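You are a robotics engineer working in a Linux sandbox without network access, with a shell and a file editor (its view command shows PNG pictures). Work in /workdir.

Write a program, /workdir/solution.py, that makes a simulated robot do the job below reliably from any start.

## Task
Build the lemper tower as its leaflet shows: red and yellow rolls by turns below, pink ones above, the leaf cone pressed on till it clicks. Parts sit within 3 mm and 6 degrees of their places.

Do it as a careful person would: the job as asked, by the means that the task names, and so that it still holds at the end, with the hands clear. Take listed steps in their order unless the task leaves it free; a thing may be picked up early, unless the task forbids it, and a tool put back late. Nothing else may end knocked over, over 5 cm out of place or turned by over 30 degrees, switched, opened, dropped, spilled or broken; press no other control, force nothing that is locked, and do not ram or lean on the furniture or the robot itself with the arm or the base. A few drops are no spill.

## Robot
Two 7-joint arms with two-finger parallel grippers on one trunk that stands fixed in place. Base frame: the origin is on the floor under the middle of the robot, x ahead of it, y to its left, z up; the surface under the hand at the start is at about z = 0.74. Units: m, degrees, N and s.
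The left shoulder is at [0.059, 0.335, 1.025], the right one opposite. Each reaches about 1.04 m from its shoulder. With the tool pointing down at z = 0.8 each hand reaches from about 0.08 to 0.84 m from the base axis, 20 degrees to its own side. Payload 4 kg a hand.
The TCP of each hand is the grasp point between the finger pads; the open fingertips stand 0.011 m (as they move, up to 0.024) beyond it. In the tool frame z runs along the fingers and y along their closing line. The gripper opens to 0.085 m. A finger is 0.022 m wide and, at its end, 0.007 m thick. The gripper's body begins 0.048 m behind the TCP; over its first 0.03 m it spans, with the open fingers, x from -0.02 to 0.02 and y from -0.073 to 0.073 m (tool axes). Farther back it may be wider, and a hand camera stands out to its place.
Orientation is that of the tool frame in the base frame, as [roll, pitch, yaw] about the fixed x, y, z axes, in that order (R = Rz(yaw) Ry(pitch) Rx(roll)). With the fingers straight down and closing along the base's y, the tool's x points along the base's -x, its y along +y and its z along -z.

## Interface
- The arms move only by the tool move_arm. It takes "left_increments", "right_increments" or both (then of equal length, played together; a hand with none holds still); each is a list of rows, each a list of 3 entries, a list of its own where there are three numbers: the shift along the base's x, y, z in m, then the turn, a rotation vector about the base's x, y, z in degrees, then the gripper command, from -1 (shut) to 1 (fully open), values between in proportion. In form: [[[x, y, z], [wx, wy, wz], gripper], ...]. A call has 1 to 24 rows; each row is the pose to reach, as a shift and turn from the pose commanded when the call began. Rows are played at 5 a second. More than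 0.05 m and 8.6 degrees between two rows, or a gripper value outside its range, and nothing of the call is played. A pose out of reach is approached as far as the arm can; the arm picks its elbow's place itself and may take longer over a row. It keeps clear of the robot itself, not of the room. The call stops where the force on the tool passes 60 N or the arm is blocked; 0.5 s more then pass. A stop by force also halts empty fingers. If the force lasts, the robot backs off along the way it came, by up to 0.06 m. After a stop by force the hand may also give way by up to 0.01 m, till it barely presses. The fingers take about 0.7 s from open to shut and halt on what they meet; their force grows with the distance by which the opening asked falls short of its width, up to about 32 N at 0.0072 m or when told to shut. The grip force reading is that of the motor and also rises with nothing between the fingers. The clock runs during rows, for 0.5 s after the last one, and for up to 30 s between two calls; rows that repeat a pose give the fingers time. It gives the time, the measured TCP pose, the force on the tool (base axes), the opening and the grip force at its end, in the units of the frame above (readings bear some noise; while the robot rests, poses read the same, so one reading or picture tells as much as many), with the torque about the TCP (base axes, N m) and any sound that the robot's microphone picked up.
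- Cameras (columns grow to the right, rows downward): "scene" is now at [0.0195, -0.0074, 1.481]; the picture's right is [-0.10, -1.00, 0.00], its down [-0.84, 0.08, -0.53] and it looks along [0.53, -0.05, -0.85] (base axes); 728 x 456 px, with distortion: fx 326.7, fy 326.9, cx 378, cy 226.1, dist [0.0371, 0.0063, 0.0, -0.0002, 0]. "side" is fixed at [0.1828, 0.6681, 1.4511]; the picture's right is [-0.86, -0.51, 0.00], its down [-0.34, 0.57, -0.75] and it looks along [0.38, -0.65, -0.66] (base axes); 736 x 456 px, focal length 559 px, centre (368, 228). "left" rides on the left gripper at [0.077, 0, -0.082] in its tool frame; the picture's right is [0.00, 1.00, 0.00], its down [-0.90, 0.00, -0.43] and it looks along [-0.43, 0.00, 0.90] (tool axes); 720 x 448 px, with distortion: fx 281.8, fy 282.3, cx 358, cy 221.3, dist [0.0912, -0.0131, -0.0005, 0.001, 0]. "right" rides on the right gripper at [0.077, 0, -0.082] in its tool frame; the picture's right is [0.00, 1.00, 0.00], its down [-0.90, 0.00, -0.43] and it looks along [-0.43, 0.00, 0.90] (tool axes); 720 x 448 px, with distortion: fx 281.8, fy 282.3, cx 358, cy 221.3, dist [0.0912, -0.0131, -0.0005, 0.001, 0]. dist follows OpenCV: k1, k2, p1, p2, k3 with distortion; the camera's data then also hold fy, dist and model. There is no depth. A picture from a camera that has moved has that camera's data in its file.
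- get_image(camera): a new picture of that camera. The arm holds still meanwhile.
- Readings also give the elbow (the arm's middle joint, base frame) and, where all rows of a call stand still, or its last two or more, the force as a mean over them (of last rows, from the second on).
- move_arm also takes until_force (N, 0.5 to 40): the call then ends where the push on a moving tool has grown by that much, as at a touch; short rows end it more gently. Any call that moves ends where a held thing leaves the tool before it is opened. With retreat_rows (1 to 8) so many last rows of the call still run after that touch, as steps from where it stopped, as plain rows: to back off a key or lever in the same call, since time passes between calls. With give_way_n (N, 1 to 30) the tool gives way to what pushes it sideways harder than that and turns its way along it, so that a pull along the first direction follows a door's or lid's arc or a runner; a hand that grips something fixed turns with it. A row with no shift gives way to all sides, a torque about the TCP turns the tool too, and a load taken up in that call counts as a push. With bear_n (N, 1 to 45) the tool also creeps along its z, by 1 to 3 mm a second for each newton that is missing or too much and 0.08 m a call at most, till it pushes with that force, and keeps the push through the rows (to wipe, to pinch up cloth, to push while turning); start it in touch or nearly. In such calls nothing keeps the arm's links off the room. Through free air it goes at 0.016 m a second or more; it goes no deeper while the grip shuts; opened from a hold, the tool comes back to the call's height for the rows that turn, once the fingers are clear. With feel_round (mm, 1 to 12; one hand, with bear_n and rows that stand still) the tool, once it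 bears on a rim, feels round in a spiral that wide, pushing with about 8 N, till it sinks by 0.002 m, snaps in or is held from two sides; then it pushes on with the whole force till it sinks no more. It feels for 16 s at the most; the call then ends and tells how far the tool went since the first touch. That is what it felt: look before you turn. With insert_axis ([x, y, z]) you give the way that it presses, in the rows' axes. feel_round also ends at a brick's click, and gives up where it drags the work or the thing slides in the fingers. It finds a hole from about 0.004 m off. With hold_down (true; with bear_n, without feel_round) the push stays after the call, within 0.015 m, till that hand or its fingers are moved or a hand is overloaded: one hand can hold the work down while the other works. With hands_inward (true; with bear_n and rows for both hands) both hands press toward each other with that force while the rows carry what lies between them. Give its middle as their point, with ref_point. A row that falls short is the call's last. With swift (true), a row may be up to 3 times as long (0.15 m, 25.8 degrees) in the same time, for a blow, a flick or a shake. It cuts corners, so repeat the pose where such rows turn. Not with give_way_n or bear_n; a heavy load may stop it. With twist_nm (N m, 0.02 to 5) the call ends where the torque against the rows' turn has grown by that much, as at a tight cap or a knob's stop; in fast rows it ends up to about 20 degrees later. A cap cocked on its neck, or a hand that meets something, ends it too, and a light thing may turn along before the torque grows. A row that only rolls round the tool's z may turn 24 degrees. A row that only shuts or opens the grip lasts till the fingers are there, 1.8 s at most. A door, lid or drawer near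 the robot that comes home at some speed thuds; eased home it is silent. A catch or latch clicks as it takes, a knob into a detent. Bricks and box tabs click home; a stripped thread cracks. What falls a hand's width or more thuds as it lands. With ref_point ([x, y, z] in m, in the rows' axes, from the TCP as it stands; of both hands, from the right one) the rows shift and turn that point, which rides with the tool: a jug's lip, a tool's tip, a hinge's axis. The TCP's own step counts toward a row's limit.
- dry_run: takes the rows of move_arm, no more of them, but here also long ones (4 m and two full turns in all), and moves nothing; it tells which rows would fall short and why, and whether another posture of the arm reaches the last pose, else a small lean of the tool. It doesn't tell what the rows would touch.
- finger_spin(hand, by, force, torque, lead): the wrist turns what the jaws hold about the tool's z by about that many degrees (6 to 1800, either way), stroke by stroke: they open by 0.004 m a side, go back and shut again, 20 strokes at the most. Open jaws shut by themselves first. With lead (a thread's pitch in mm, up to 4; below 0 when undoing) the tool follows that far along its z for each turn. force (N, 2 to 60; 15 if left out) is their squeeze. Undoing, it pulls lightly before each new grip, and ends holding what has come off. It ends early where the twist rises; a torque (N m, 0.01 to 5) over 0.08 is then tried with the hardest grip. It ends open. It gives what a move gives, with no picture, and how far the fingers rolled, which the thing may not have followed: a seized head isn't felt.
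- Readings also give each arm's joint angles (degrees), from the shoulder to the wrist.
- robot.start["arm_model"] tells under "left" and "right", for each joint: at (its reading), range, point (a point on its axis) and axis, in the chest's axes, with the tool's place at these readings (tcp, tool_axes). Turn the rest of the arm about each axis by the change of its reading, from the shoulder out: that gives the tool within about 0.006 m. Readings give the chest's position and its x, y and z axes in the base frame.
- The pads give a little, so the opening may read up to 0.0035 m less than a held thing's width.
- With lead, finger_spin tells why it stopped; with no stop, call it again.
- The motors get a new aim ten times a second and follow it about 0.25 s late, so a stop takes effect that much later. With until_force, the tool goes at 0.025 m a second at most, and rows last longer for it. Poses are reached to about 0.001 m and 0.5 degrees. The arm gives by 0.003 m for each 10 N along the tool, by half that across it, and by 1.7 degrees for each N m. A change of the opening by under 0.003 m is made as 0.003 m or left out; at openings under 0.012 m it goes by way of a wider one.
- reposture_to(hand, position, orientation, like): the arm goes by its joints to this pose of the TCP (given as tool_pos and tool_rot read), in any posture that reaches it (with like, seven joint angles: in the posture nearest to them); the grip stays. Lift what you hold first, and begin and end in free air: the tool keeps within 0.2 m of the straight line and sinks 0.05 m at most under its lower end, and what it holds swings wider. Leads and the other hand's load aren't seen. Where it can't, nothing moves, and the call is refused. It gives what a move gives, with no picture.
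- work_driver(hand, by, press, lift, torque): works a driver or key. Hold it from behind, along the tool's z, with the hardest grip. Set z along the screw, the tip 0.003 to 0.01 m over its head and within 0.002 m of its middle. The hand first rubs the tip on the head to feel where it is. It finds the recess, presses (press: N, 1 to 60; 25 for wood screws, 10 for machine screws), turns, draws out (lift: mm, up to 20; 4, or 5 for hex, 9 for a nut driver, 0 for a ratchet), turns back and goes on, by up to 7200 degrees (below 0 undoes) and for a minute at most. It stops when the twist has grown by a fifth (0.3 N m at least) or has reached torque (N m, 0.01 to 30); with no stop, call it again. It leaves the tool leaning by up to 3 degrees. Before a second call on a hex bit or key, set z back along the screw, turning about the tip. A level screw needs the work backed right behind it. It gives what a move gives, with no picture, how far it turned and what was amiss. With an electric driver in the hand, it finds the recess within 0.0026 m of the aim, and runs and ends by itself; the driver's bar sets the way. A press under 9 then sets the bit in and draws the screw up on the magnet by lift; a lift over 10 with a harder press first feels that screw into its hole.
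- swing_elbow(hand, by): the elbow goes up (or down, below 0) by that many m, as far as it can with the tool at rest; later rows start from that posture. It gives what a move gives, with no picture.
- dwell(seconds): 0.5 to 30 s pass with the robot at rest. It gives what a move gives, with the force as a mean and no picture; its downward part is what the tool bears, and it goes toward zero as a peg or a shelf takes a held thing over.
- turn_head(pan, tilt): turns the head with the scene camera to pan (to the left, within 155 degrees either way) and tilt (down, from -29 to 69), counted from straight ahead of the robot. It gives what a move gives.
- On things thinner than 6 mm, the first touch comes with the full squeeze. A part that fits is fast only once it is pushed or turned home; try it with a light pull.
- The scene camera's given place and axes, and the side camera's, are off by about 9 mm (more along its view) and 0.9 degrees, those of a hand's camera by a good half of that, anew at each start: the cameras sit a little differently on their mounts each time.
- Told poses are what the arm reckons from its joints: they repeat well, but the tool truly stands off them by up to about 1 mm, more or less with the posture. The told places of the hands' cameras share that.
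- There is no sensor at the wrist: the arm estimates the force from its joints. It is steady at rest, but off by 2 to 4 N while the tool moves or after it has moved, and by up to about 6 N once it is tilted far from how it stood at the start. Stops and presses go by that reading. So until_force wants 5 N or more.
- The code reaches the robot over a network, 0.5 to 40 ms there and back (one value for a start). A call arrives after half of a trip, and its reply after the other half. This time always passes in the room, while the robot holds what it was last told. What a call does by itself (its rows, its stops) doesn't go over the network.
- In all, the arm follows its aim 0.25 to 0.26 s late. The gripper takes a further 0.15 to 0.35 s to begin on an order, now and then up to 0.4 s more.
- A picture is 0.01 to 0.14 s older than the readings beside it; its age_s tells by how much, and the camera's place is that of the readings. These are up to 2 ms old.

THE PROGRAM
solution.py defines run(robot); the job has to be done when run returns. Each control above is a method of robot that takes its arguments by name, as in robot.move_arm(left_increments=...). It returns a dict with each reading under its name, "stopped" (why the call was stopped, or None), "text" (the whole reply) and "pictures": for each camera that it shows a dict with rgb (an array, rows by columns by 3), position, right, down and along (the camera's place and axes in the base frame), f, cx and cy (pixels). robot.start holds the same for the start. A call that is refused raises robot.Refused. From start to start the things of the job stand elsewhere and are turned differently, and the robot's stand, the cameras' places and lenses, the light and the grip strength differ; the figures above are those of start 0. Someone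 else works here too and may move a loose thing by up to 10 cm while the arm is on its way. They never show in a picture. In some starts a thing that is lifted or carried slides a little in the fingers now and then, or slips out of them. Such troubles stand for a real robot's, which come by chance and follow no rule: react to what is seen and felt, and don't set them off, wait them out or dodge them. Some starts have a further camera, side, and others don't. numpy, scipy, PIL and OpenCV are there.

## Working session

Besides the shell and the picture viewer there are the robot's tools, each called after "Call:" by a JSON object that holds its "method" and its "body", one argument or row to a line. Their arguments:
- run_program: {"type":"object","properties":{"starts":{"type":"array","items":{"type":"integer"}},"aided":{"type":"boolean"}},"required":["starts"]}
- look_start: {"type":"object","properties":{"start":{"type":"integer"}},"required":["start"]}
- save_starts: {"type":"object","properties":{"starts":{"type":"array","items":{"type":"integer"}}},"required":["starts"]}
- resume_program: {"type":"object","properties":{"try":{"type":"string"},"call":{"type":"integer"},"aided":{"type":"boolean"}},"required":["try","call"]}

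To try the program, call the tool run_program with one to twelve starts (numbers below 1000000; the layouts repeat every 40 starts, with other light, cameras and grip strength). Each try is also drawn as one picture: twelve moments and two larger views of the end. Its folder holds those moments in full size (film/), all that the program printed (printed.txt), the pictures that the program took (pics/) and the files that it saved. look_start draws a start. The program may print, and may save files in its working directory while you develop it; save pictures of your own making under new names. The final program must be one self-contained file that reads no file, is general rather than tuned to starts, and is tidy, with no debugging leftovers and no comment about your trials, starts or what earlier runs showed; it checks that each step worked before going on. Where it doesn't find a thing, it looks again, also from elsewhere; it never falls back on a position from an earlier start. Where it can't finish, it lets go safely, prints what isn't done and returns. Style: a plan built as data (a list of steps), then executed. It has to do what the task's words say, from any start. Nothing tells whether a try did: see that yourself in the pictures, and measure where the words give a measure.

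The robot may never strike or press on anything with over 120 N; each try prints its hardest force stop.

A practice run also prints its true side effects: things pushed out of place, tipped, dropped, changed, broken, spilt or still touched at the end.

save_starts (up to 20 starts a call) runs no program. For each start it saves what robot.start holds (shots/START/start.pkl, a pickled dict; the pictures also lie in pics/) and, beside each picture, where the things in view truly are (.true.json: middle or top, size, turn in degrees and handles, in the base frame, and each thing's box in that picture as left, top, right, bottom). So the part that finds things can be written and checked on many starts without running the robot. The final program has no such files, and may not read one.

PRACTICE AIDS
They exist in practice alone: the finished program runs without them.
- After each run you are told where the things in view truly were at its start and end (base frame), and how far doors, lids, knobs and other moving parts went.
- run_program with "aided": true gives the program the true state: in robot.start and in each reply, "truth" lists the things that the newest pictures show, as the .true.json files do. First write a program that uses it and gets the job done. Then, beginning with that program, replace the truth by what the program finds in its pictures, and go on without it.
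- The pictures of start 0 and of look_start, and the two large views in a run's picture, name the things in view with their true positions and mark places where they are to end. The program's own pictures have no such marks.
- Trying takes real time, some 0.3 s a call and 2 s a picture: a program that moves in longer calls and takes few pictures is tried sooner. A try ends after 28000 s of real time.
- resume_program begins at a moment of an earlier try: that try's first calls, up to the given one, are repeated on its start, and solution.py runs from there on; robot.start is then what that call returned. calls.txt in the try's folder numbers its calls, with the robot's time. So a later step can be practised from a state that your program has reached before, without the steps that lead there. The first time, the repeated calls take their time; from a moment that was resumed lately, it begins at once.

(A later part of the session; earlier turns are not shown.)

```bash
cd /workdir && cat tools/debug_tail.py tools/rp.py tools/replay.py tools/ed.py tools/dev.py; ls runs; df -h . | tail -1
```

```text
import pickle as _pk, time as _time, traceback as _tb, builtins as _bi, re as _re
_LOG, _REC, _ST = [], [], {'n': 0, 'pic': 0, 't': 0}
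def _log(*a):
    _LOG.append('[%d p%d] ' % (_ST['n'], _ST['pic']) + ' '.join(str(x) for x in a))
def print(*a):
    _log('!!', *a); _bi.print('[%d]' % _ST['n'], *[str(x)[:170] for x in a])
def _p(p): return '(%.4f %.4f %.4f t%.1f h%.1f)' % (*p[:3, 3], tilt(p), heading(p[:3, 0]))
def _d(a, b): return 'd%s r%s' % (((b[:3, 3] - a[:3, 3]) * 1000).round(1), rotvec(a, b).round(1))
class _Rob:
    def __init__(self, r): self._r, self.start, self.Refused = r, r.start, r.Refused
    def __getattr__(self, name):
        def call(**kw):
            rep = getattr(self._r, name)(**kw); _ST['n'] += 1
            lite = dict(rep); lite['pictures'] = {k: {a: b for a, b in v.items() if a != 'rgb'} for k, v in rep.get('pictures', {}).items()}
            _REC.append((name, kw, lite))
            if name == 'get_image': _ST['pic'] += 1
            if name == 'reposture_to': _log('reposture', kw['hand'])
            opts = {k: v for k, v in kw.items() if 'increments' not in k}
            if name == 'move_arm':
                side = 'left' if 'left_increments' in kw else 'right'; _ST['t'] = rep['t']
                extra = [l for l in rep['text'].split('\n') if not _re.match(r'(t:|left|right|chest|head)', l)]
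                if opts or rep['stopped'] or extra:
                    _log(' move', opts, rep[side + '_tool_pos'], 'F', rep[side + '_force'], 'op', rep[side + '_opening'], rep[side + '_grip_force'], (rep['stopped'] or '')[:70], ' '.join(e for e in extra if not e.startswith('stopped'))[:250])
            return rep
        return call
def _wrap(cls, name, show):
    f = getattr(cls, name) if cls else globals()[name]
    def g(*a, **k):
        pre = show(a, k, None, True); r = f(*a, **k); s = show(a, k, (r, pre), False)
        if s: _log(name, s)
        return r
    setattr(cls, name, g) if cls else globals().__setitem__(name, g)
_DEPTH = [0]
_search0, _fit0 = search, fit
def search(shape, views, others, wanted, floor):
    _DEPTH[0] += 1; r = _search0(shape, views, others, wanted, floor); _DEPTH[0] -= 1
    _log('search', shape.name, len(views), 'views ->', [_p(t.pose) for t in r]); return r
_FITS, _MOUNTS = [], {}
_look0 = Arm.look
def _look(self):
    v = _look0(self); v.index = _ST['pic'] - 1; _MOUNTS[self.side] = self.camera; _VIEWS.append((self.side, v.tool, v.opening)); return v
_VIEWS = []
Arm.look = _look
def _th(t): return (t.shape.name, getattr(t.shape, 'half', None), t.pose.copy())
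def fit(things, views, give, frame=np.eye(4), others=(), *a, **k):
    r = _fit0(things, views, give, frame, others, *a, **k)
    if not _DEPTH[0]:
        _FITS.append(dict(things=[_th(t) for t in things], views=[v.index for v in views], give=give, frame=frame, others=[_th(t) for t in others if t not in things], reaches=k.get('reaches'), result=r))
        _log('  fit#%d' % (len(_FITS) - 1), things[0].shape.name, len(things), 'v%d' % len(views), _d(things[0].pose, r[0]), 'share %.2f' % r[1], 'mount %s' % (k['camera'].mount[:3, 3] * 1000).round(1) if k.get('camera') else '')
    return r
_wrap(None, 'identify', lambda a, k, r, pre: None if pre else '%s %s %.2f' % (a[0].name, _p(r[0][0]), r[0][1]))
_rec0 = recognise
def recognise(shape, guess, views, others, give):
    first = refine(shape, guess, views, others, give); _DEPTH[0] += 1
    rest = [refine(shape, guess @ f, views, others, give) for f in shape.flips[1:]]; _DEPTH[0] -= 1
    r = max([first] + rest, key=lambda f: f[1])
    _log('recognise', _p(r[0]), ' '.join('%.2f' % f[1] for f in [first] + rest)); return r
_wrap(Workplace, 'forget', lambda a, k, r, pre: None if pre else a[1].shape.name + _p(a[1].pose))
_wrap(Arm, 'set_grip', lambda a, k, r, pre: None if pre else 'op %.4f squeeze %.1f' % (a[0].opening, a[0].squeeze))
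_wrap(Builder, 'inspect', lambda a, k, r, pre: None if pre else 'done')
_wrap(Builder, 'check', lambda a, k, r, pre: None if pre or not a[2] else 'OK %s %s misfit %.2f' % (a[1].shape.name, _d(a[0].goal(a[2]), a[1].pose)[:-1].split(' r')[0], misfit(a[1].shape, a[1].pose, a[0].goal(a[2]))))
def _mv(m):
    f = lambda t: '(%.3f %.3f %.3f lean %.0f cam %.0f)' % (*t[:3, 3], 180 - tilt(t), heading(t[:3, 0]))
    return '%s cost %.1f w%.0f %s->%s %s' % (m.arm.side, m.cost, m.grip.width * 1000, f(m.pick.tool), f(m.put.tool), '' if m.final else 'STAGE tilt %.0f' % tilt(m.put.place))
_wrap(Builder, 'choose', lambda a, k, r, pre: None if pre else ('== ' + r[0][0].shape.name + ' ' + _mv(r[0][1]) if r[0] else 'none'))
_run0 = run
def run(robot):
    t0 = _time.time()
    try:
        _run0(_Rob(robot))
    except BaseException:
        _log(_tb.format_exc()); _bi.print(_tb.format_exc()[-600:])
    finally:
        open('log.txt', 'w').write('\n'.join(_LOG) + '\n')
        _pk.dump(({k: v for k, v in robot.start.items() if k != 'pictures'}, _REC, _VIEWS, _FITS, {s: c.mount for s, c in _MOUNTS.items()}), open('rec.pkl', 'wb'))
        _bi.print('pics %d real %.0fs' % (_ST['pic'], _time.time() - t0))
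import sys,glob; sys.path[:0]=['/workdir/tools']
from dev import *
SH={s.name:s for s in (Base(),Tier(),Roll(RED),Roll(YELLOW),Roll(PINK),Cone(),Spacer())}
def thing(t):
    s=SH[t[0]]
    if t[1] is not None and not np.allclose(t[1],s.half): s=Roll(s.cue,t[1]/s.half)
    return Thing(s,t[2])
class Run:
    def __init__(s,d):
        s.d=d=glob.glob(f'/workdir/runs/{d}*')[0]; r=pickle.load(open(d+'/rec.pkl','rb')); s.start,s.rec=r[:2]
        s.files=[f for f in sorted(glob.glob(d+'/pics/*.png'),key=lambda f:int(f.split('/')[-1].split('_')[0])) if '/000_' not in f]
        s.pics=[list(x[2]['pictures'].values())[0] for x in s.rec if x[0]=='get_image']
        s.cams={'left':Camera(),'right':Camera()}; s._v={}
        if len(r)>2:
            s.meta,s.fits=r[2:4]
            for k,m in r[4].items(): s.cams[k].mount=m
        else:
            s.meta=[]; last=s.start
            for n,kw,rep in s.rec:
                if n=='get_image':
                    sd=kw['camera']; s.meta.append((sd,pose(last[sd+'_tool_pos'],Rotation.from_euler('xyz',last[sd+'_tool_rot'],True).as_matrix()),last[sd+'_opening']))
                else: last=rep
        s.warm=set()
    def view(s,k):
        if k not in s._v:
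            side,tool,op=s.meta[k]
            if side not in s.warm:
                s.warm.add(side)
                for j in [j for j,m in enumerate(s.meta) if m[0]==side][:6]:
                    if j<k: s.view(j)
            s._v[k]=View(dict(s.pics[k],rgb=cv2.imread(s.files[k])[...,::-1]),s.cams[side],tool,op)
        return s._v[k]
    def args(s,n):
        f=s.fits[n]; k={'reaches':f['reaches']} if f['reaches'] else {}
        return ([thing(t) for t in f['things']],[s.view(k) for k in f['views']],f['give'],f['frame'],[thing(t) for t in f['others']]),k
    def draw(s,n,box=380,place=None):
        (th,vs,_,_,ot),_=s.args(n); p=s.fits[n]['result'][0] if place is None else place
        return [draw(v,th[0].shape,p,others=ot,box=box) for v in vs]
if __name__=='__main__':
    R=Run(sys.argv[1]); ims=[]
    for a in sys.argv[2:]:
        ims+=[cv2.resize(bgr(R.view(int(a[1:])-1)),None,fx=.75,fy=.75,interpolation=cv2.INTER_AREA)] if a[0]=='p' else R.draw(int(a))
    mont(ims,'/workdir/view/a.png',3 if any(a[0]=='p' for a in sys.argv[2:]) else 4)
"""Re-runs a Builder on the recorded replies of a try, up to a call; gives the Builder's state."""
import sys,glob,pickle,cv2,types,numpy as np
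class End(BaseException): pass
def replay(d,upto=None,current=False,plan=None):
    d=glob.glob(f'/workdir/runs/{d}*')[0]; r=pickle.load(open(d+'/rec.pkl','rb')); start,rec=r[:2]
    files=[f for f in sorted(glob.glob(d+'/pics/*.png'),key=lambda f:int(f.split('/')[-1].split('_')[0])) if '/000_' not in f]
    M=types.ModuleType('old'); sys.modules['old']=M
    src=open('/workdir/main.py' if current else d+'/solution.py').read()
    exec(compile(src,'old','exec'),M.__dict__)
    class Rob:
        class Refused(Exception): pass
        def __init__(s): s.start=start; s.n=0; s.p=0
        def __getattr__(s,name):
            def call(**kw):
                if s.n>=(upto or len(rec)): raise End
                n,k,rep=rec[s.n]; s.n+=1
                if n!=name: print('DIVERGED at',s.n,n,name); raise End
                if n=='get_image':
                    rep=dict(rep,pictures={c:dict(v,rgb=cv2.imread(files[s.p])[...,::-1]) for c,v in rep['pictures'].items()}); s.p+=1
                return rep
            return call
    B=M.Builder(Rob(),plan(M) if plan else M.make_plan())
    try: B.build()
    except End: pass
    return M,B
def sub(f,a,b,n=1):
    f='/workdir/src/'+f if not f.startswith(('/','tools')) else f
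    s=open(f).read(); assert a in s,(f,a); assert n==0 or s.count(a)==1,('many',f,a); open(f,'w').write(s.replace(a,b))
def between(f,a,b,new):
    f='/workdir/src/'+f if not f.startswith(('/','tools')) else f
    s=open(f).read(); i=s.index(a); j=s.index(b,i+1) if b else len(s); open(f,'w').write(s[:i]+new+s[j:])
import sys,pickle,numpy as np,cv2
sys.path[:0]=['/workdir','/workdir/tools']
import main as M
from main import *
from mont import mont
from truth import *
np.set_printoptions(precision=4,suppress=True,linewidth=200)
CAM_IN_TOOL=pose([0.077,0,-0.082],np.array([[0,1,0],[-0.9021,0,-0.4315],[-0.4315,0,0.9021]]).T)
PAL=np.array([(90,160,255),(120,70,30),(230,220,130),(0,200,0),(255,0,0),(255,200,0),(255,100,255),(255,255,255),(0,0,0)],float)
def classpic(v): 
    m=v.maps[...,:8]/255.; return np.clip(m@PAL[:8],0,255).astype(np.uint8)[...,::-1].copy()
def bgr(v): return np.clip(v.rgb,0,255).astype(np.uint8)[...,::-1].copy()
def mkview(pic,cam,hand=True,opening=0.085):
    v=View(pic,cam,None,opening)
    v.tool=v.told@inverse(CAM_IN_TOOL)
    return v
def pk(f,cam):
    r=pickle.load(open(f,'rb')); return mkview(list(r['pictures'].values())[0],cam,True,r.get('opening',0.085))
def draw(v,shape,place,sc=4,pad=12,reach=2,others=(),box=None):
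    pts,n,t,w=find_edges(v,shape,place,reach,others); uv=v.project(apply(place,pts))
    allp=v.project(apply(place,shape.corners))
    x0,y0=np.maximum(allp.min(0)-pad,0).astype(int); x1,y1=np.minimum(allp.max(0)+pad,v.size).astype(int)
    if x1<=x0 or y1<=y0: return np.zeros((10,10,3),np.uint8)
    if box: sc=box/max(x1-x0,y1-y0)
    im=cv2.resize(bgr(v)[y0:y1,x0:x1],None,fx=sc,fy=sc,interpolation=cv2.INTER_CUBIC)
    f=lambda p:tuple(((p-[x0,y0]+0.5)*sc*16).astype(int))
    for a,b,c in zip(uv,t,w):
        if c>0.15: cv2.line(im,f(a),f(b),(255,0,0),1,cv2.LINE_AA,4)
        cv2.circle(im,f(a),20,(255,255,0) if c>0.15 else (0,0,255),-1,cv2.LINE_AA,4)
    return im
def fit_dims(mk,cls,names,groups,iters=3,reach=2,verbose=True):
    """groups: list of [place, views, give]; refines class attributes `names` of cls"""
    from scipy.optimize import least_squares
    from scipy.spatial import cKDTree
    def get(n): return getattr(cls,n[0])[n[1]] if isinstance(n,tuple) else getattr(cls,n)
    def put(n,v):
        if isinstance(n,tuple): l=list(getattr(cls,n[0])); l[n[1]]=v; setattr(cls,n[0],tuple(l))
        else: setattr(cls,n,v)
    for it in range(iters):
        sh=mk(); data=[]
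        for gi,g in enumerate(groups):
            for v in g[1]:
                p,n,t,w=find_edges(v,sh,g[0],reach,()); k=w>0.15; data.append((gi,v,n[k],t[k],w[k]))
        x0=np.array([get(n) for n in names]); sc=np.where(x0>0.5,x0*0.05,0.0005)
        P0=[g[0].copy() for g in groups]
        def place(x,gi):
            d=x[len(names)+6*gi:][:6]*np.r_[[5e-4]*3,[0.01]*3]*(np.array(groups[gi][2])>0); m=twist(d); return pose(P0[gi][:3,3]+m[:3,3],m[:3,:3]@P0[gi][:3,:3])
        def res(x):
            for n,v in zip(names,x0+x[:len(names)]*sc): put(n,float(v))
            sh=mk(); out=[x*0.05]
            for gi,v,n,t,w in data:
                P=place(x,gi); e=sh.edges(apply(inverse(P),v.eye)); uv,a,o=(v.project(apply(P,e.points+1e-4*q)) for q in (0,e.along,e.outward))
                nn=unit(a-uv)[:,::-1]*(1,-1); nn*=np.sign(((o-uv)*nn).sum(1))[:,None]
                _,j=cKDTree(np.c_[uv,nn*6]).query(np.c_[t,n*6]); out.append(np.sqrt(w)*((t-uv[j])*nn[j]).sum(1))
            return np.concatenate(out)
        x=np.zeros(len(names)+6*len(groups))
        for k in range(3):
            r=res(x); J=np.stack([np.clip(res(x+0.2*e)-res(x-0.2*e),-1,1)/0.4 for e in np.eye(len(x))],1); W=1/(1+(r/0.6)**2)
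            x-=np.linalg.solve(J.T@(J*W[:,None])+1e-3*np.eye(len(x)),J.T@(W*r))
        r=res(x)
        for gi,g in enumerate(groups): g[0]=place(x,gi)
    if verbose: print(cls.__name__,{n:round(get(n),5) for n in names},'med|r|',np.median(abs(r)).round(3))
def rpy(p): return Rotation.from_matrix(p[:3,:3]).as_euler('xyz',degrees=True).round(2)
003_start0
004_start0
005_start0
006_start22
006_start25
006_start3
006_start4
007_start2
008_start2
009_start2
010_start0
010_start1
011_start0
011_start1
011_start11
011_start4
/dev/vda        252G  2.2G   80G   3% /
```

```bash
cd /workdir && grep -v identify runs/011_start0/log.txt | cut -c1-220 | sed -n 1,90p
```

```text
[12 p5] search base 1 views -> ['(0.4721 -0.0929 0.7475 t0.7 h58.1)']
[22 p10]   fit#0 base 1 v5 d[0.9 3.4 0.5] r[ 0.1 -0.  -0.1] share 0.79 mount [ 3.3  3.3 -3.1]
[22 p10]   fit#1 base 1 v1 d[ 0.1 -0.1 -0.2] r[-0.  0.  0.] share 0.80 
[22 p10]   fit#2 base 1 v1 d[-0.   0.   0.1] r[ 0. -0. -0.] share 0.72 
[22 p10]   fit#3 base 1 v1 d[-0.  -0.  -0.2] r[0. 0. 0.] share 0.80 
[22 p10]   fit#4 base 1 v1 d[ 0.  -0.   0.1] r[ 0.  0. -0.] share 0.79 
[22 p10]   fit#5 base 1 v1 d[-0.2 -0.1  0.2] r[-0.  0. -0.] share 0.81 
[35 p15] search base 1 views -> ['(0.4656 -0.0946 0.7583 t0.2 h57.5)']
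[45 p20]   fit#6 base 1 v5 d[6.4 4.2 0.4] r[ 0.  -0.   0.5] share 0.92 mount [5.1 0.2 9.9]
[45 p20]   fit#7 base 1 v1 d[0.1 0.1 0. ] r[ 0.  0. -0.] share 0.93 
[45 p20]   fit#8 base 1 v1 d[-0.  -0.1  0.2] r[-0. -0.  0.] share 0.90 
[45 p20]   fit#9 base 1 v1 d[-0.   0.1 -0.2] r[0. 0. 0.] share 0.89 
[45 p20]   fit#10 base 1 v1 d[ 0.1 -0.1 -0.1] r[ 0.  0. -0.] share 0.93 
[45 p20]   fit#11 base 1 v1 d[-0.2 -0.   0. ] r[ 0. -0.  0.] share 0.94 
[45 p20] search upper tier 20 views -> ['(0.5178 -0.3238 0.7477 t0.7 h52.9)']
[45 p20] search red roll 20 views -> ['(0.3970 0.0959 0.7662 t1.8 h90.6)', '(0.5631 0.1771 0.7642 t1.2 h83.0)', '(0.5040 0.2620 0.7637 t4.3 h46.3)']
[45 p20] search yellow roll 20 views -> ['(0.3182 0.1956 0.7576 t91.4 h-11.1)', '(0.4787 0.0921 0.7663 t0.3 h90.2)', '(0.5798 0.3223 0.7651 t0.5 h169.2)']
[45 p20] search pink roll 20 views -> ['(0.3717 0.2748 0.7653 t1.7 h29.0)', '(0.5610 0.0897 0.7663 t0.5 h90.1)', '(0.4818 0.1802 0.7651 t1.3 h84.2)']
[45 p20] search cone 20 views -> ['(0.5462 -0.4525 0.7722 t108.6 h110.6)']
[45 p20] search spacer 20 views -> ['(0.3903 -0.5044 0.7743 t0.4 h5.3)']
[45 p20] choose == spacer right cost 2.6 w25 (0.388 -0.511 0.800 lean 30 cam 65)->(0.479 -0.091 0.817 lean 30 cam 178) 
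[48 p21]   fit#12 spacer 1 v1 d[-0.   0.2  0.8] r[ 0.1 -0.  -0.2] share 0.81 
[48 p21] recognise (0.3903 -0.5042 0.7751 t0.4 h5.1) 0.86
[50 p21]  move {'until_force': 5} [0.3879, -0.5102, 0.8008] F [0.7, -1.8, -0.1] op 0.0391 0.1  
[52 p21] set_grip op 0.0249 squeeze 31.8
[55 p22]   fit#13 spacer 1 v1 d[-1.  -0.2  0.4] r[0.2 2.3 0.1] share 0.31 
[55 p22]   fit#14 spacer 1 v1 d[-1.  -0.2  0.4] r[0.2 2.3 0.1] share 0.31 
[55 p22]   fit#15 spacer 1 v1 d[ 0.2 -0.  -0.8] r[-0.  -0.7 -0. ] share 0.36 
[55 p22]   fit#16 spacer 1 v1 d[-2.8 -0.4  2.3] r[0.2 4.2 0. ] share 0.33 
[55 p22]   fit#17 spacer 1 v1 d[ 0.2 -0.   0.8] r[-0.1 -1.  -0. ] share 0.43 
[55 p22]   fit#18 spacer 1 v1 d[1.2 0.3 0.3] r[-0.2 -1.6 -0.2] share 0.45 
[55 p22]   fit#19 spacer 1 v1 d[-0.9 -0.   1.6] r[ 0.   2.6 -0. ] share 0.53 
[55 p22]   fit#20 base 1 v1 d[-0.6 -0.   0.5] r[ 0. -0. -0.] share 0.88 
[55 p22] !! Trouble: there is no way to carry the spacer as it is held.
[58 p22]  move {'until_force': 5} [0.3879, -0.5102, 0.8204] F [0.0, -0.2, -1.0] op 0.0249 32.1 stopped in row 3 (right hand): the force on the tool changed by as muc 
[59 p22]  move {'until_force': 5} [0.3879, -0.5102, 0.8204] F [0.0, -0.6, -1.7] op 0.0249 31.3 stopped in row 2 (right hand): the force on the tool changed by as muc 
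[59 p22] forget spacer(0.3906 -0.5042 0.7947 t0.5 h-114.9)
[60 p22] set_grip op 0.0388 squeeze 0.1
[69 p25] search spacer 3 views -> ['(0.3915 -0.4998 0.7772 t0.1 h-4.3)']
[69 p25] choose == spacer right cost 2.6 w25 (0.394 -0.506 0.803 lean 30 cam 116)->(0.478 -0.091 0.817 lean 30 cam 178) 
[73 p26]   fit#21 spacer 1 v1 d[ 0.1 -0.1  0.6] r[ 0.1  0.2 -0.4] share 0.98 
[73 p26] recognise (0.3916 -0.4999 0.7778 t0.2 h-4.7) 0.94
[75 p26]  move {'until_force': 5} [0.3944, -0.5059, 0.8034] F [1.6, -0.3, -1.4] op 0.0391 0.1  
[77 p26] set_grip op 0.0260 squeeze 31.9
[79 p27]   fit#22 spacer 1 v1 d[-0.8  0.3 -0.1] r[-0.2 -0.5 -0.2] share 0.82 
[79 p27]   fit#23 base 1 v1 d[-0.1 -0.1  0.2] r[-0.  -0.  -0.1] share 0.86 
[81 p27]  move {'until_force': 8} [0.479, -0.0912, 0.8153] F [-0.7, 0.1, 2.2] op 0.026 32.8  
[82 p27] set_grip op 0.0395 squeeze 0.1
[84 p28]   fit#24 base 1 v1 d[ 0.6  0.2 -0.4] r[ 0.  -0.   0.1] share 0.91 
[84 p28]   fit#25 spacer 1 v1 d[1.  0.1 0. ] r[-0.   0.5 -0. ] share 0.80 
[84 p28] recognise (0.4719 -0.0908 0.7898 t0.5 h-2.3) 0.82
[84 p28] check OK spacer d[-0.1 -0.4  0. ] misfit 0.16
[84 p28] choose == upper tier right cost 1.1 w25 (0.518 -0.323 0.791 lean 1 cam 113)->(0.472 -0.090 0.863 lean 0 cam 178) 
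[89 p30]   fit#26 base 1 v2 d[ 0.3 -0.1  0.6] r[ 0.  0. -0.] share 0.88 
[89 p30]   fit#27 spacer 1 v2 d[-0.2 -0.6 -0. ] r[ 0.1 -0.1 -0. ] share 0.49 
[89 p30] inspect done
[89 p30] choose == upper tier right cost 1.1 w25 (0.518 -0.323 0.791 lean 1 cam 113)->(0.472 -0.090 0.864 lean 0 cam 178) 
[92 p31]   fit#28 upper tier 1 v1 d[ 0.4 -2.6  0.2] r[0.8 0.3 0.1] share 0.88 
[92 p31] recognise (0.5182 -0.3265 0.7479 t0.2 h53.0) 0.86
[94 p31]  move {'until_force': 5} [0.5178, -0.3266, 0.7911] F [-1.8, 0.3, -1.6] op 0.0391 0.1  
[96 p31] set_grip op 0.0243 squeeze 31.5
[98 p32]   fit#29 upper tier 1 v1 d[-0.4 -0.1 -0.9] r[ 0.1 -0.1 -0.3] share 0.86 
[100 p32]  move {'until_force': 8} [0.4724, -0.0903, 0.8615] F [-1.1, 0.1, -2.6] op 0.0243 31.2  
[101 p32] set_grip op 0.0388 squeeze 0.0
[103 p33]   fit#30 upper tier 1 v1 d[-0.3 -0.1  0.5] r[ 0.1  0.  -0.2] share 0.87 
[103 p33] recognise (0.4719 -0.0904 0.8178 t0.1 h-2.4) 0.85
[103 p33] check OK upper tier d[-0.5  0.   0. ] misfit 0.17
[103 p33] choose == cone right cost 15.3 w40 (0.551 -0.465 0.780 lean 4 cam 111)->(0.470 -0.583 0.773 lean 3 cam -90) STAGE tilt 108
[105 p34]   fit#31 cone 1 v1 d[ 0.9 -0.4 -1.1] r[-0.4 -0.3 -0.4] share 0.64 
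[105 p34] recognise (0.5471 -0.4529 0.7711 t108.1 h110.2) 0.66
[107 p34]  move {'until_force': 5} [0.5521, -0.4651, 0.7791] F [-0.6, -1.7, -1.7] op 0.0547 0.0  
[109 p34] set_grip op 0.0395 squeeze 32.1
[112 p35]   fit#32 cone 1 v1 d[ 0.1  1.  -0.1] r[-4.4 -0.  -0. ] share 0.61 
[114 p35]  move {'until_force': 5} [0.47, -0.585, 0.7717] F [0.3, -0.2, -1.2] op 0.0395 31.2  
[115 p35] set_grip op 0.0543 squeeze 0.0
[117 p36]   fit#33 cone 1 v1 d[ 0.1  0.1 -0.3] r[-0.4  0.1 -0.3] share 0.52 
[117 p36] recognise (0.4705 -0.5961 0.7627 t108.5 h-90.3) 0.40
[122 p38]   fit#34 cone 1 v2 d[ 0.7 -2.7  0. ] r[ 1.8 -0.1  0.2] share 0.64 
[122 p38] recognise (0.4711 -0.5989 0.7630 t106.3 h-89.8) 0.55
[122 p38] choose == cone right cost 8.0 w40 (0.471 -0.578 0.768 lean 41 cam 90)->(0.477 -0.100 0.886 lean 65 cam 118) 
[126 p40]   fit#35 cone 1 v2 d[ 0.5 -0.2  0.4] r[ 0.2 -0.1  0.1] share 0.63 
[126 p40] recognise (0.4716 -0.5991 0.7634 t106.1 h-89.8) 0.60
[128 p40]  move {'until_force': 5} [0.4713, -0.5788, 0.7684] F [0.4, 0.0, -1.6] op 0.0543 0.0  
[130 p40] set_grip op 0.0401 squeeze 31.8
[133 p41]   fit#36 cone 1 v1 d[ 0.6 -0.  -1.5] r[-2.4 -1.9  0.2] share 0.76 
[133 p41]   fit#37 upper tier 1 v1 d[-0.8  1.3  0. ] r[-0.  0.  0.] share 0.67 
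[135 p41]  move {'until_force': 8} [0.4761, -0.0995, 0.8854] F [0.2, -1.6, 1.6] op 0.0401 32.2  
[136 p41]  move {'bear_n': 10, 'insert_axis': [0, 0, -1]} [0.4765, -0.0993, 0.884] F [-0.6, -3.2, 10.0] op 0.0395 31.6  heard: snap
[137 p41] set_grip op 0.0543 squeeze 0.0
[139 p42]   fit#38 upper tier 1 v1 d[ 0.3 -0.9 -0.5] r[-0.   0.  -0.1] share 0.87 
```

```bash
cd /workdir && python3 tools/rp.py 011_start0 13 19 22
```

```text
(no output)
```

View /workdir/view/a.png

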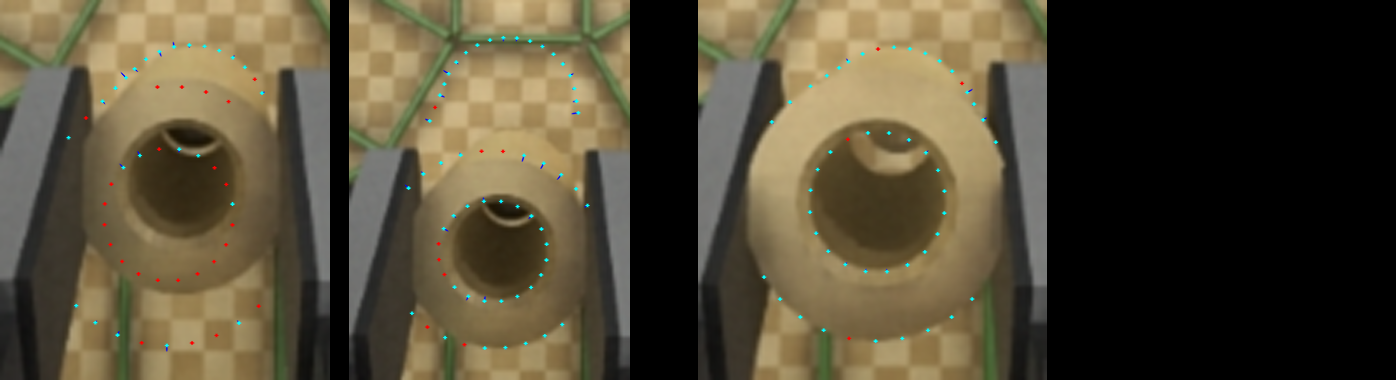

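```bash
cd /workdir && grep -v identify runs/008_start2/log.txt | cut -c1-170 | sed -n 22,70p; for r in 011_start1 011_start4 011_start11; do echo == $r; grep -E '!!|choose|check|forget' runs/$r/log.txt | cut -c1-170; done
```

```text
[49 p21]   fit red roll 1 v1 d[-0.3  1.2 -0.9] r[-1.  -0.4  0. ] share 0.80 
[49 p21] refine (0.5381 0.3372 0.7643 t0.2 h-4.6) 0.76
[51 p21]  move {'until_force': 5} [0.5382, 0.3367, 0.7794] F [-0.3, 1.8, 0.6] op 0.0525 0.2  
[52 p21] set_grip op 0.0335 squeeze 3.1
[55 p22]   fit red roll 1 v1 d[ 1.   1.3 -1.3] r[ 0. -0.  0.] share 0.68 
[55 p22]   fit base 1 v1 d[ 0.6  1.  -1.8] r[-0.1  0.  -0.3] share 0.84 
[57 p22]  move {'until_force': 5} [0.5462, 0.0005, 0.794] F [0.1, 1.5, -0.5] op 0.0335 2.6  
[58 p22] set_grip op 0.0525 squeeze 0.1
[60 p23]   fit base 1 v1 d[-0.2 -0.4 -0.3] r[ 0. -0.  0.] share 0.93 
[60 p23]   fit red roll 1 v1 d[-0.2  0.3 -1.4] r[ 0.4  0.1 -0.1] share 0.81 
[60 p23] refine (0.5468 0.0018 0.7757 t0.5 h151.0) 0.78
[60 p23] check OK red roll d[-0.3 -0.1 -1.3] misfit 0.36
[60 p23] choose == red roll left cost 1.5 w38 (0.608 0.202 0.780 lean 2 cam 40)->(0.438 -0.064 0.792 lean 0 cam -179) 
[62 p24]   fit red roll 1 v1 d[-0.  -0.5 -0.9] r[-0.7  0.5  1.8] share 0.77 
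[62 p24] refine (0.6081 0.2020 0.7637 t1.3 h131.7) 0.77
[64 p24]  move {'until_force': 5} [0.6082, 0.2016, 0.7784] F [1.1, 1.9, 1.5] op 0.0525 0.1  
[65 p24] set_grip op 0.0341 squeeze 3.0
[68 p25]   fit red roll 1 v1 d[ 1.6  0.8 -1.4] r[ 0.  -0.2 -0.5] share 0.71 
[68 p25]   fit base 2 v1 d[-0.9 -0.7 -0.4] r[ 0.  -0.1  0. ] share 0.83 
[70 p25]  move {'until_force': 5} [0.4358, -0.0654, 0.7931] F [-0.5, 1.7, -0.1] op 0.0335 2.2  
[71 p25] set_grip op 0.0525 squeeze 0.0
[73 p26]   fit base 2 v1 d[0.1 0.1 0.4] r[ 0. -0.  0.] share 0.88 
[73 p26]   fit red roll 1 v1 d[-0.   1.7 -0.5] r[-0.6 -0.5  0.2] share 0.80 
[73 p26] refine (0.4373 -0.0631 0.7757 t0.4 h-88.7) 0.80
[73 p26] check OK red roll d[-0.1  1.4 -1.3] misfit 0.59
[73 p26] choose == red roll left cost 3.7 w38 (0.441 0.119 0.786 lean 0 cam -92)->(0.549 -0.126 0.797 lean 0 cam -59) 
[75 p27]   fit red roll 1 v1 d[-0.5  2.8 -0.6] r[-0.3  0.3 -0.2] share 0.82 
[75 p27] refine (0.4407 0.1221 0.7646 t0.1 h-2.4) 0.75
[77 p27]  move {'until_force': 5} [0.4409, 0.1219, 0.7847] F [0.0, 1.5, 0.2] op 0.0484 0.2  
[78 p27] set_grip op 0.0341 squeeze 2.6
[81 p28]   fit red roll 1 v1 d[ 0.6  0.5 -1.6] r[-0.4 -0.2  0.5] share 0.64 
[81 p28]   fit base 3 v1 d[ 1.1 -0.4  0.2] r[-0.  -0.  -0.1] share 0.86 
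[83 p28]  move {'until_force': 5} [0.5491, -0.1262, 0.7998] F [-0.7, 1.7, 0.3] op 0.0341 2.8  
[84 p28] set_grip op 0.0489 squeeze 0.1
[86 p29]   fit base 3 v1 d[-0.1  0.   0.6] r[0. 0. 0.] share 0.85 
[86 p29]   fit red roll 1 v1 d[ 0.2 -0.3 -1.3] r[-0.3 -0.4 -0.3] share 0.81 
[86 p29] refine (0.5504 -0.1258 0.7769 t0.4 h30.8) 0.76
[86 p29] check OK red roll d[ 0.5  0.4 -0.7] misfit 0.28
[86 p29] choose == yellow roll left cost 1.4 w38 (0.508 0.120 0.781 lean 0 cam 3)->(0.585 -0.062 0.793 lean 0 cam 1) 
[88 p30]   fit yellow roll 1 v1 d[-2.3 -0.   0.2] r[0.1 0.  0.3] share 0.11 
[88 p30] refine (0.5053 0.1196 0.7659 t0.4 h93.7) 0.02
[88 p30] forget yellow roll(0.5076 0.1196 0.7657 t0.4 h93.4)
[97 p33] search yellow roll 3 views -> ['(0.4457 0.1175 0.7656 t0.2 h91.9)']
[97 p33] choose == yellow roll left cost 1.4 w38 (0.446 0.118 0.781 lean 0 cam 2)->(0.585 -0.062 0.793 lean 0 cam 1) 
[100 p34]   fit yellow roll 1 v1 d[-1.  -0.4 -0.9] r[ 0.3 -0.3 -0.1] share 0.80 
[100 p34] refine (0.4447 0.1172 0.7647 t0.5 h91.7) 0.65
[102 p34]  move {'until_force': 5} [0.4446, 0.1173, 0.7796] F [-0.4, 1.9, 0.4] op 0.0525 0.0  
[103 p34] set_grip op 0.0335 squeeze 3.0
[105 p35]   fit yellow roll 1 v1 d[-0.9  0.7 -1.4] r[ 0.  -0.1  0.4] share 0.62 
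== 011_start1
[48 p20] choose == spacer right cost 17.4 w25 (0.589 -0.313 0.769 lean 1 cam -2)->(0.615 -0.213 0.773 lean 0 cam -90) STAGE tilt 90
[62 p23] choose == spacer right cost 8.7 w25 (0.616 -0.247 0.769 lean 29 cam -90)->(0.461 0.095 0.814 lean 60 cam 119) 
[78 p27] check OK spacer d[-0.7  0.1  0. ] misfit 0.26
[78 p27] choose == upper tier right cost 1.1 w25 (0.449 -0.127 0.791 lean 0 cam 179)->(0.452 0.111 0.863 lean 0 cam 179) 
[83 p29] forget spacer(0.4515 0.1114 0.7916 t0.8 h-60.7)
[91 p32] choose none
[91 p32] choose none
[91 p32] forget spacer(0.5446 0.1657 0.7624 t91.4 h-74.4)
[91 p32] !! Trouble: there is no way to bring the spacer to its place.
[99 p35] choose == upper tier right cost 1.1 w25 (0.449 -0.127 0.791 lean 0 cam 179)->(0.452 0.111 0.864 lean 0 cam 179) 
[113 p38] check OK upper tier d[0.3 0.3 0. ] misfit 0.17
[113 p38] choose == cone right cost 15.2 w40 (0.495 -0.274 0.783 lean 6 cam -15)->(0.515 -0.202 0.782 lean 3 cam 90) STAGE tilt 108
[127 p41] choose == cone right cost 7.9 w40 (0.515 -0.212 0.779 lean 45 cam -90)->(0.458 0.102 0.887 lean 65 cam 119) 
[145 p45] check OK cone d[0.1 0.3 0. ] misfit 0.25
[152 p47] !! The tower is built.
== 011_start4
[46 p20] choose == spacer right cost 7.7 w25 (0.528 -0.390 0.770 lean 34 cam 88)->(0.607 0.053 0.816 lean 50 cam -0) 
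[55 p22] !! Trouble: the right arm was stopped: stopped in row 4 (right hand): the held thing left the tool; the commanded pose is now the measured one.
[55 p22] forget spacer(0.5267 -0.4146 0.8098 t88.0 h-94.5)
[65 p25] choose == spacer right cost 10.1 w25 (0.528 -0.390 0.768 lean 40 cam 88)->(0.607 0.053 0.816 lean 50 cam -0) 
[83 p29] check OK spacer d[-0.2 -0.4  0. ] misfit 0.16
[83 p29] choose == upper tier right cost 1.1 w25 (0.622 -0.186 0.789 lean 1 cam 60)->(0.624 0.053 0.863 lean 0 cam 180) 
[88 p31] choose == upper tier right cost 1.1 w25 (0.622 -0.186 0.789 lean 1 cam 60)->(0.623 0.053 0.863 lean 0 cam 180) 
[102 p34] check OK upper tier d[ 0.3 -0.3  0. ] misfit 0.34
[102 p34] choose == cone right cost 6.7 w40 (0.652 -0.404 0.769 lean 25 cam 60)->(0.624 0.042 0.886 lean 65 cam 91) 
[123 p38] check OK cone d[-0.1 -0.1  0. ] misfit 0.43
[130 p40] !! The tower is built.
== 011_start11
[46 p20] choose == spacer right cost 2.7 w25 (0.595 -0.389 0.803 lean 30 cam 150)->(0.454 -0.013 0.817 lean 30 cam 2) 
[60 p23] check OK spacer d[-0.4 -0.3  0. ] misfit 0.19
[60 p23] choose == upper tier right cost 1.1 w25 (0.408 -0.325 0.790 lean 1 cam 33)->(0.461 -0.013 0.863 lean 0 cam 2) 
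[65 p25] choose == upper tier right cost 1.1 w25 (0.408 -0.325 0.790 lean 1 cam 33)->(0.460 -0.012 0.864 lean 0 cam 2) 
[79 p28] check OK upper tier d[-0.3 -0.   0. ] misfit 0.10
[79 p28] choose none
[79 p28] choose none
[79 p28] forget cone(0.5350 -0.3889 0.7457 t1.3 h0.4)
[79 p28] !! Trouble: there is no way to bring the cone to its place.
[89 p31] choose == cone right cost 6.1 w40 (0.545 -0.395 0.777 lean 35 cam 147)->(0.454 -0.003 0.897 lean 35 cam -58) 
[105 p34] check OK cone d[-0.1 -1.2  0. ] misfit 0.42
[112 p36] !! The tower is built.
```

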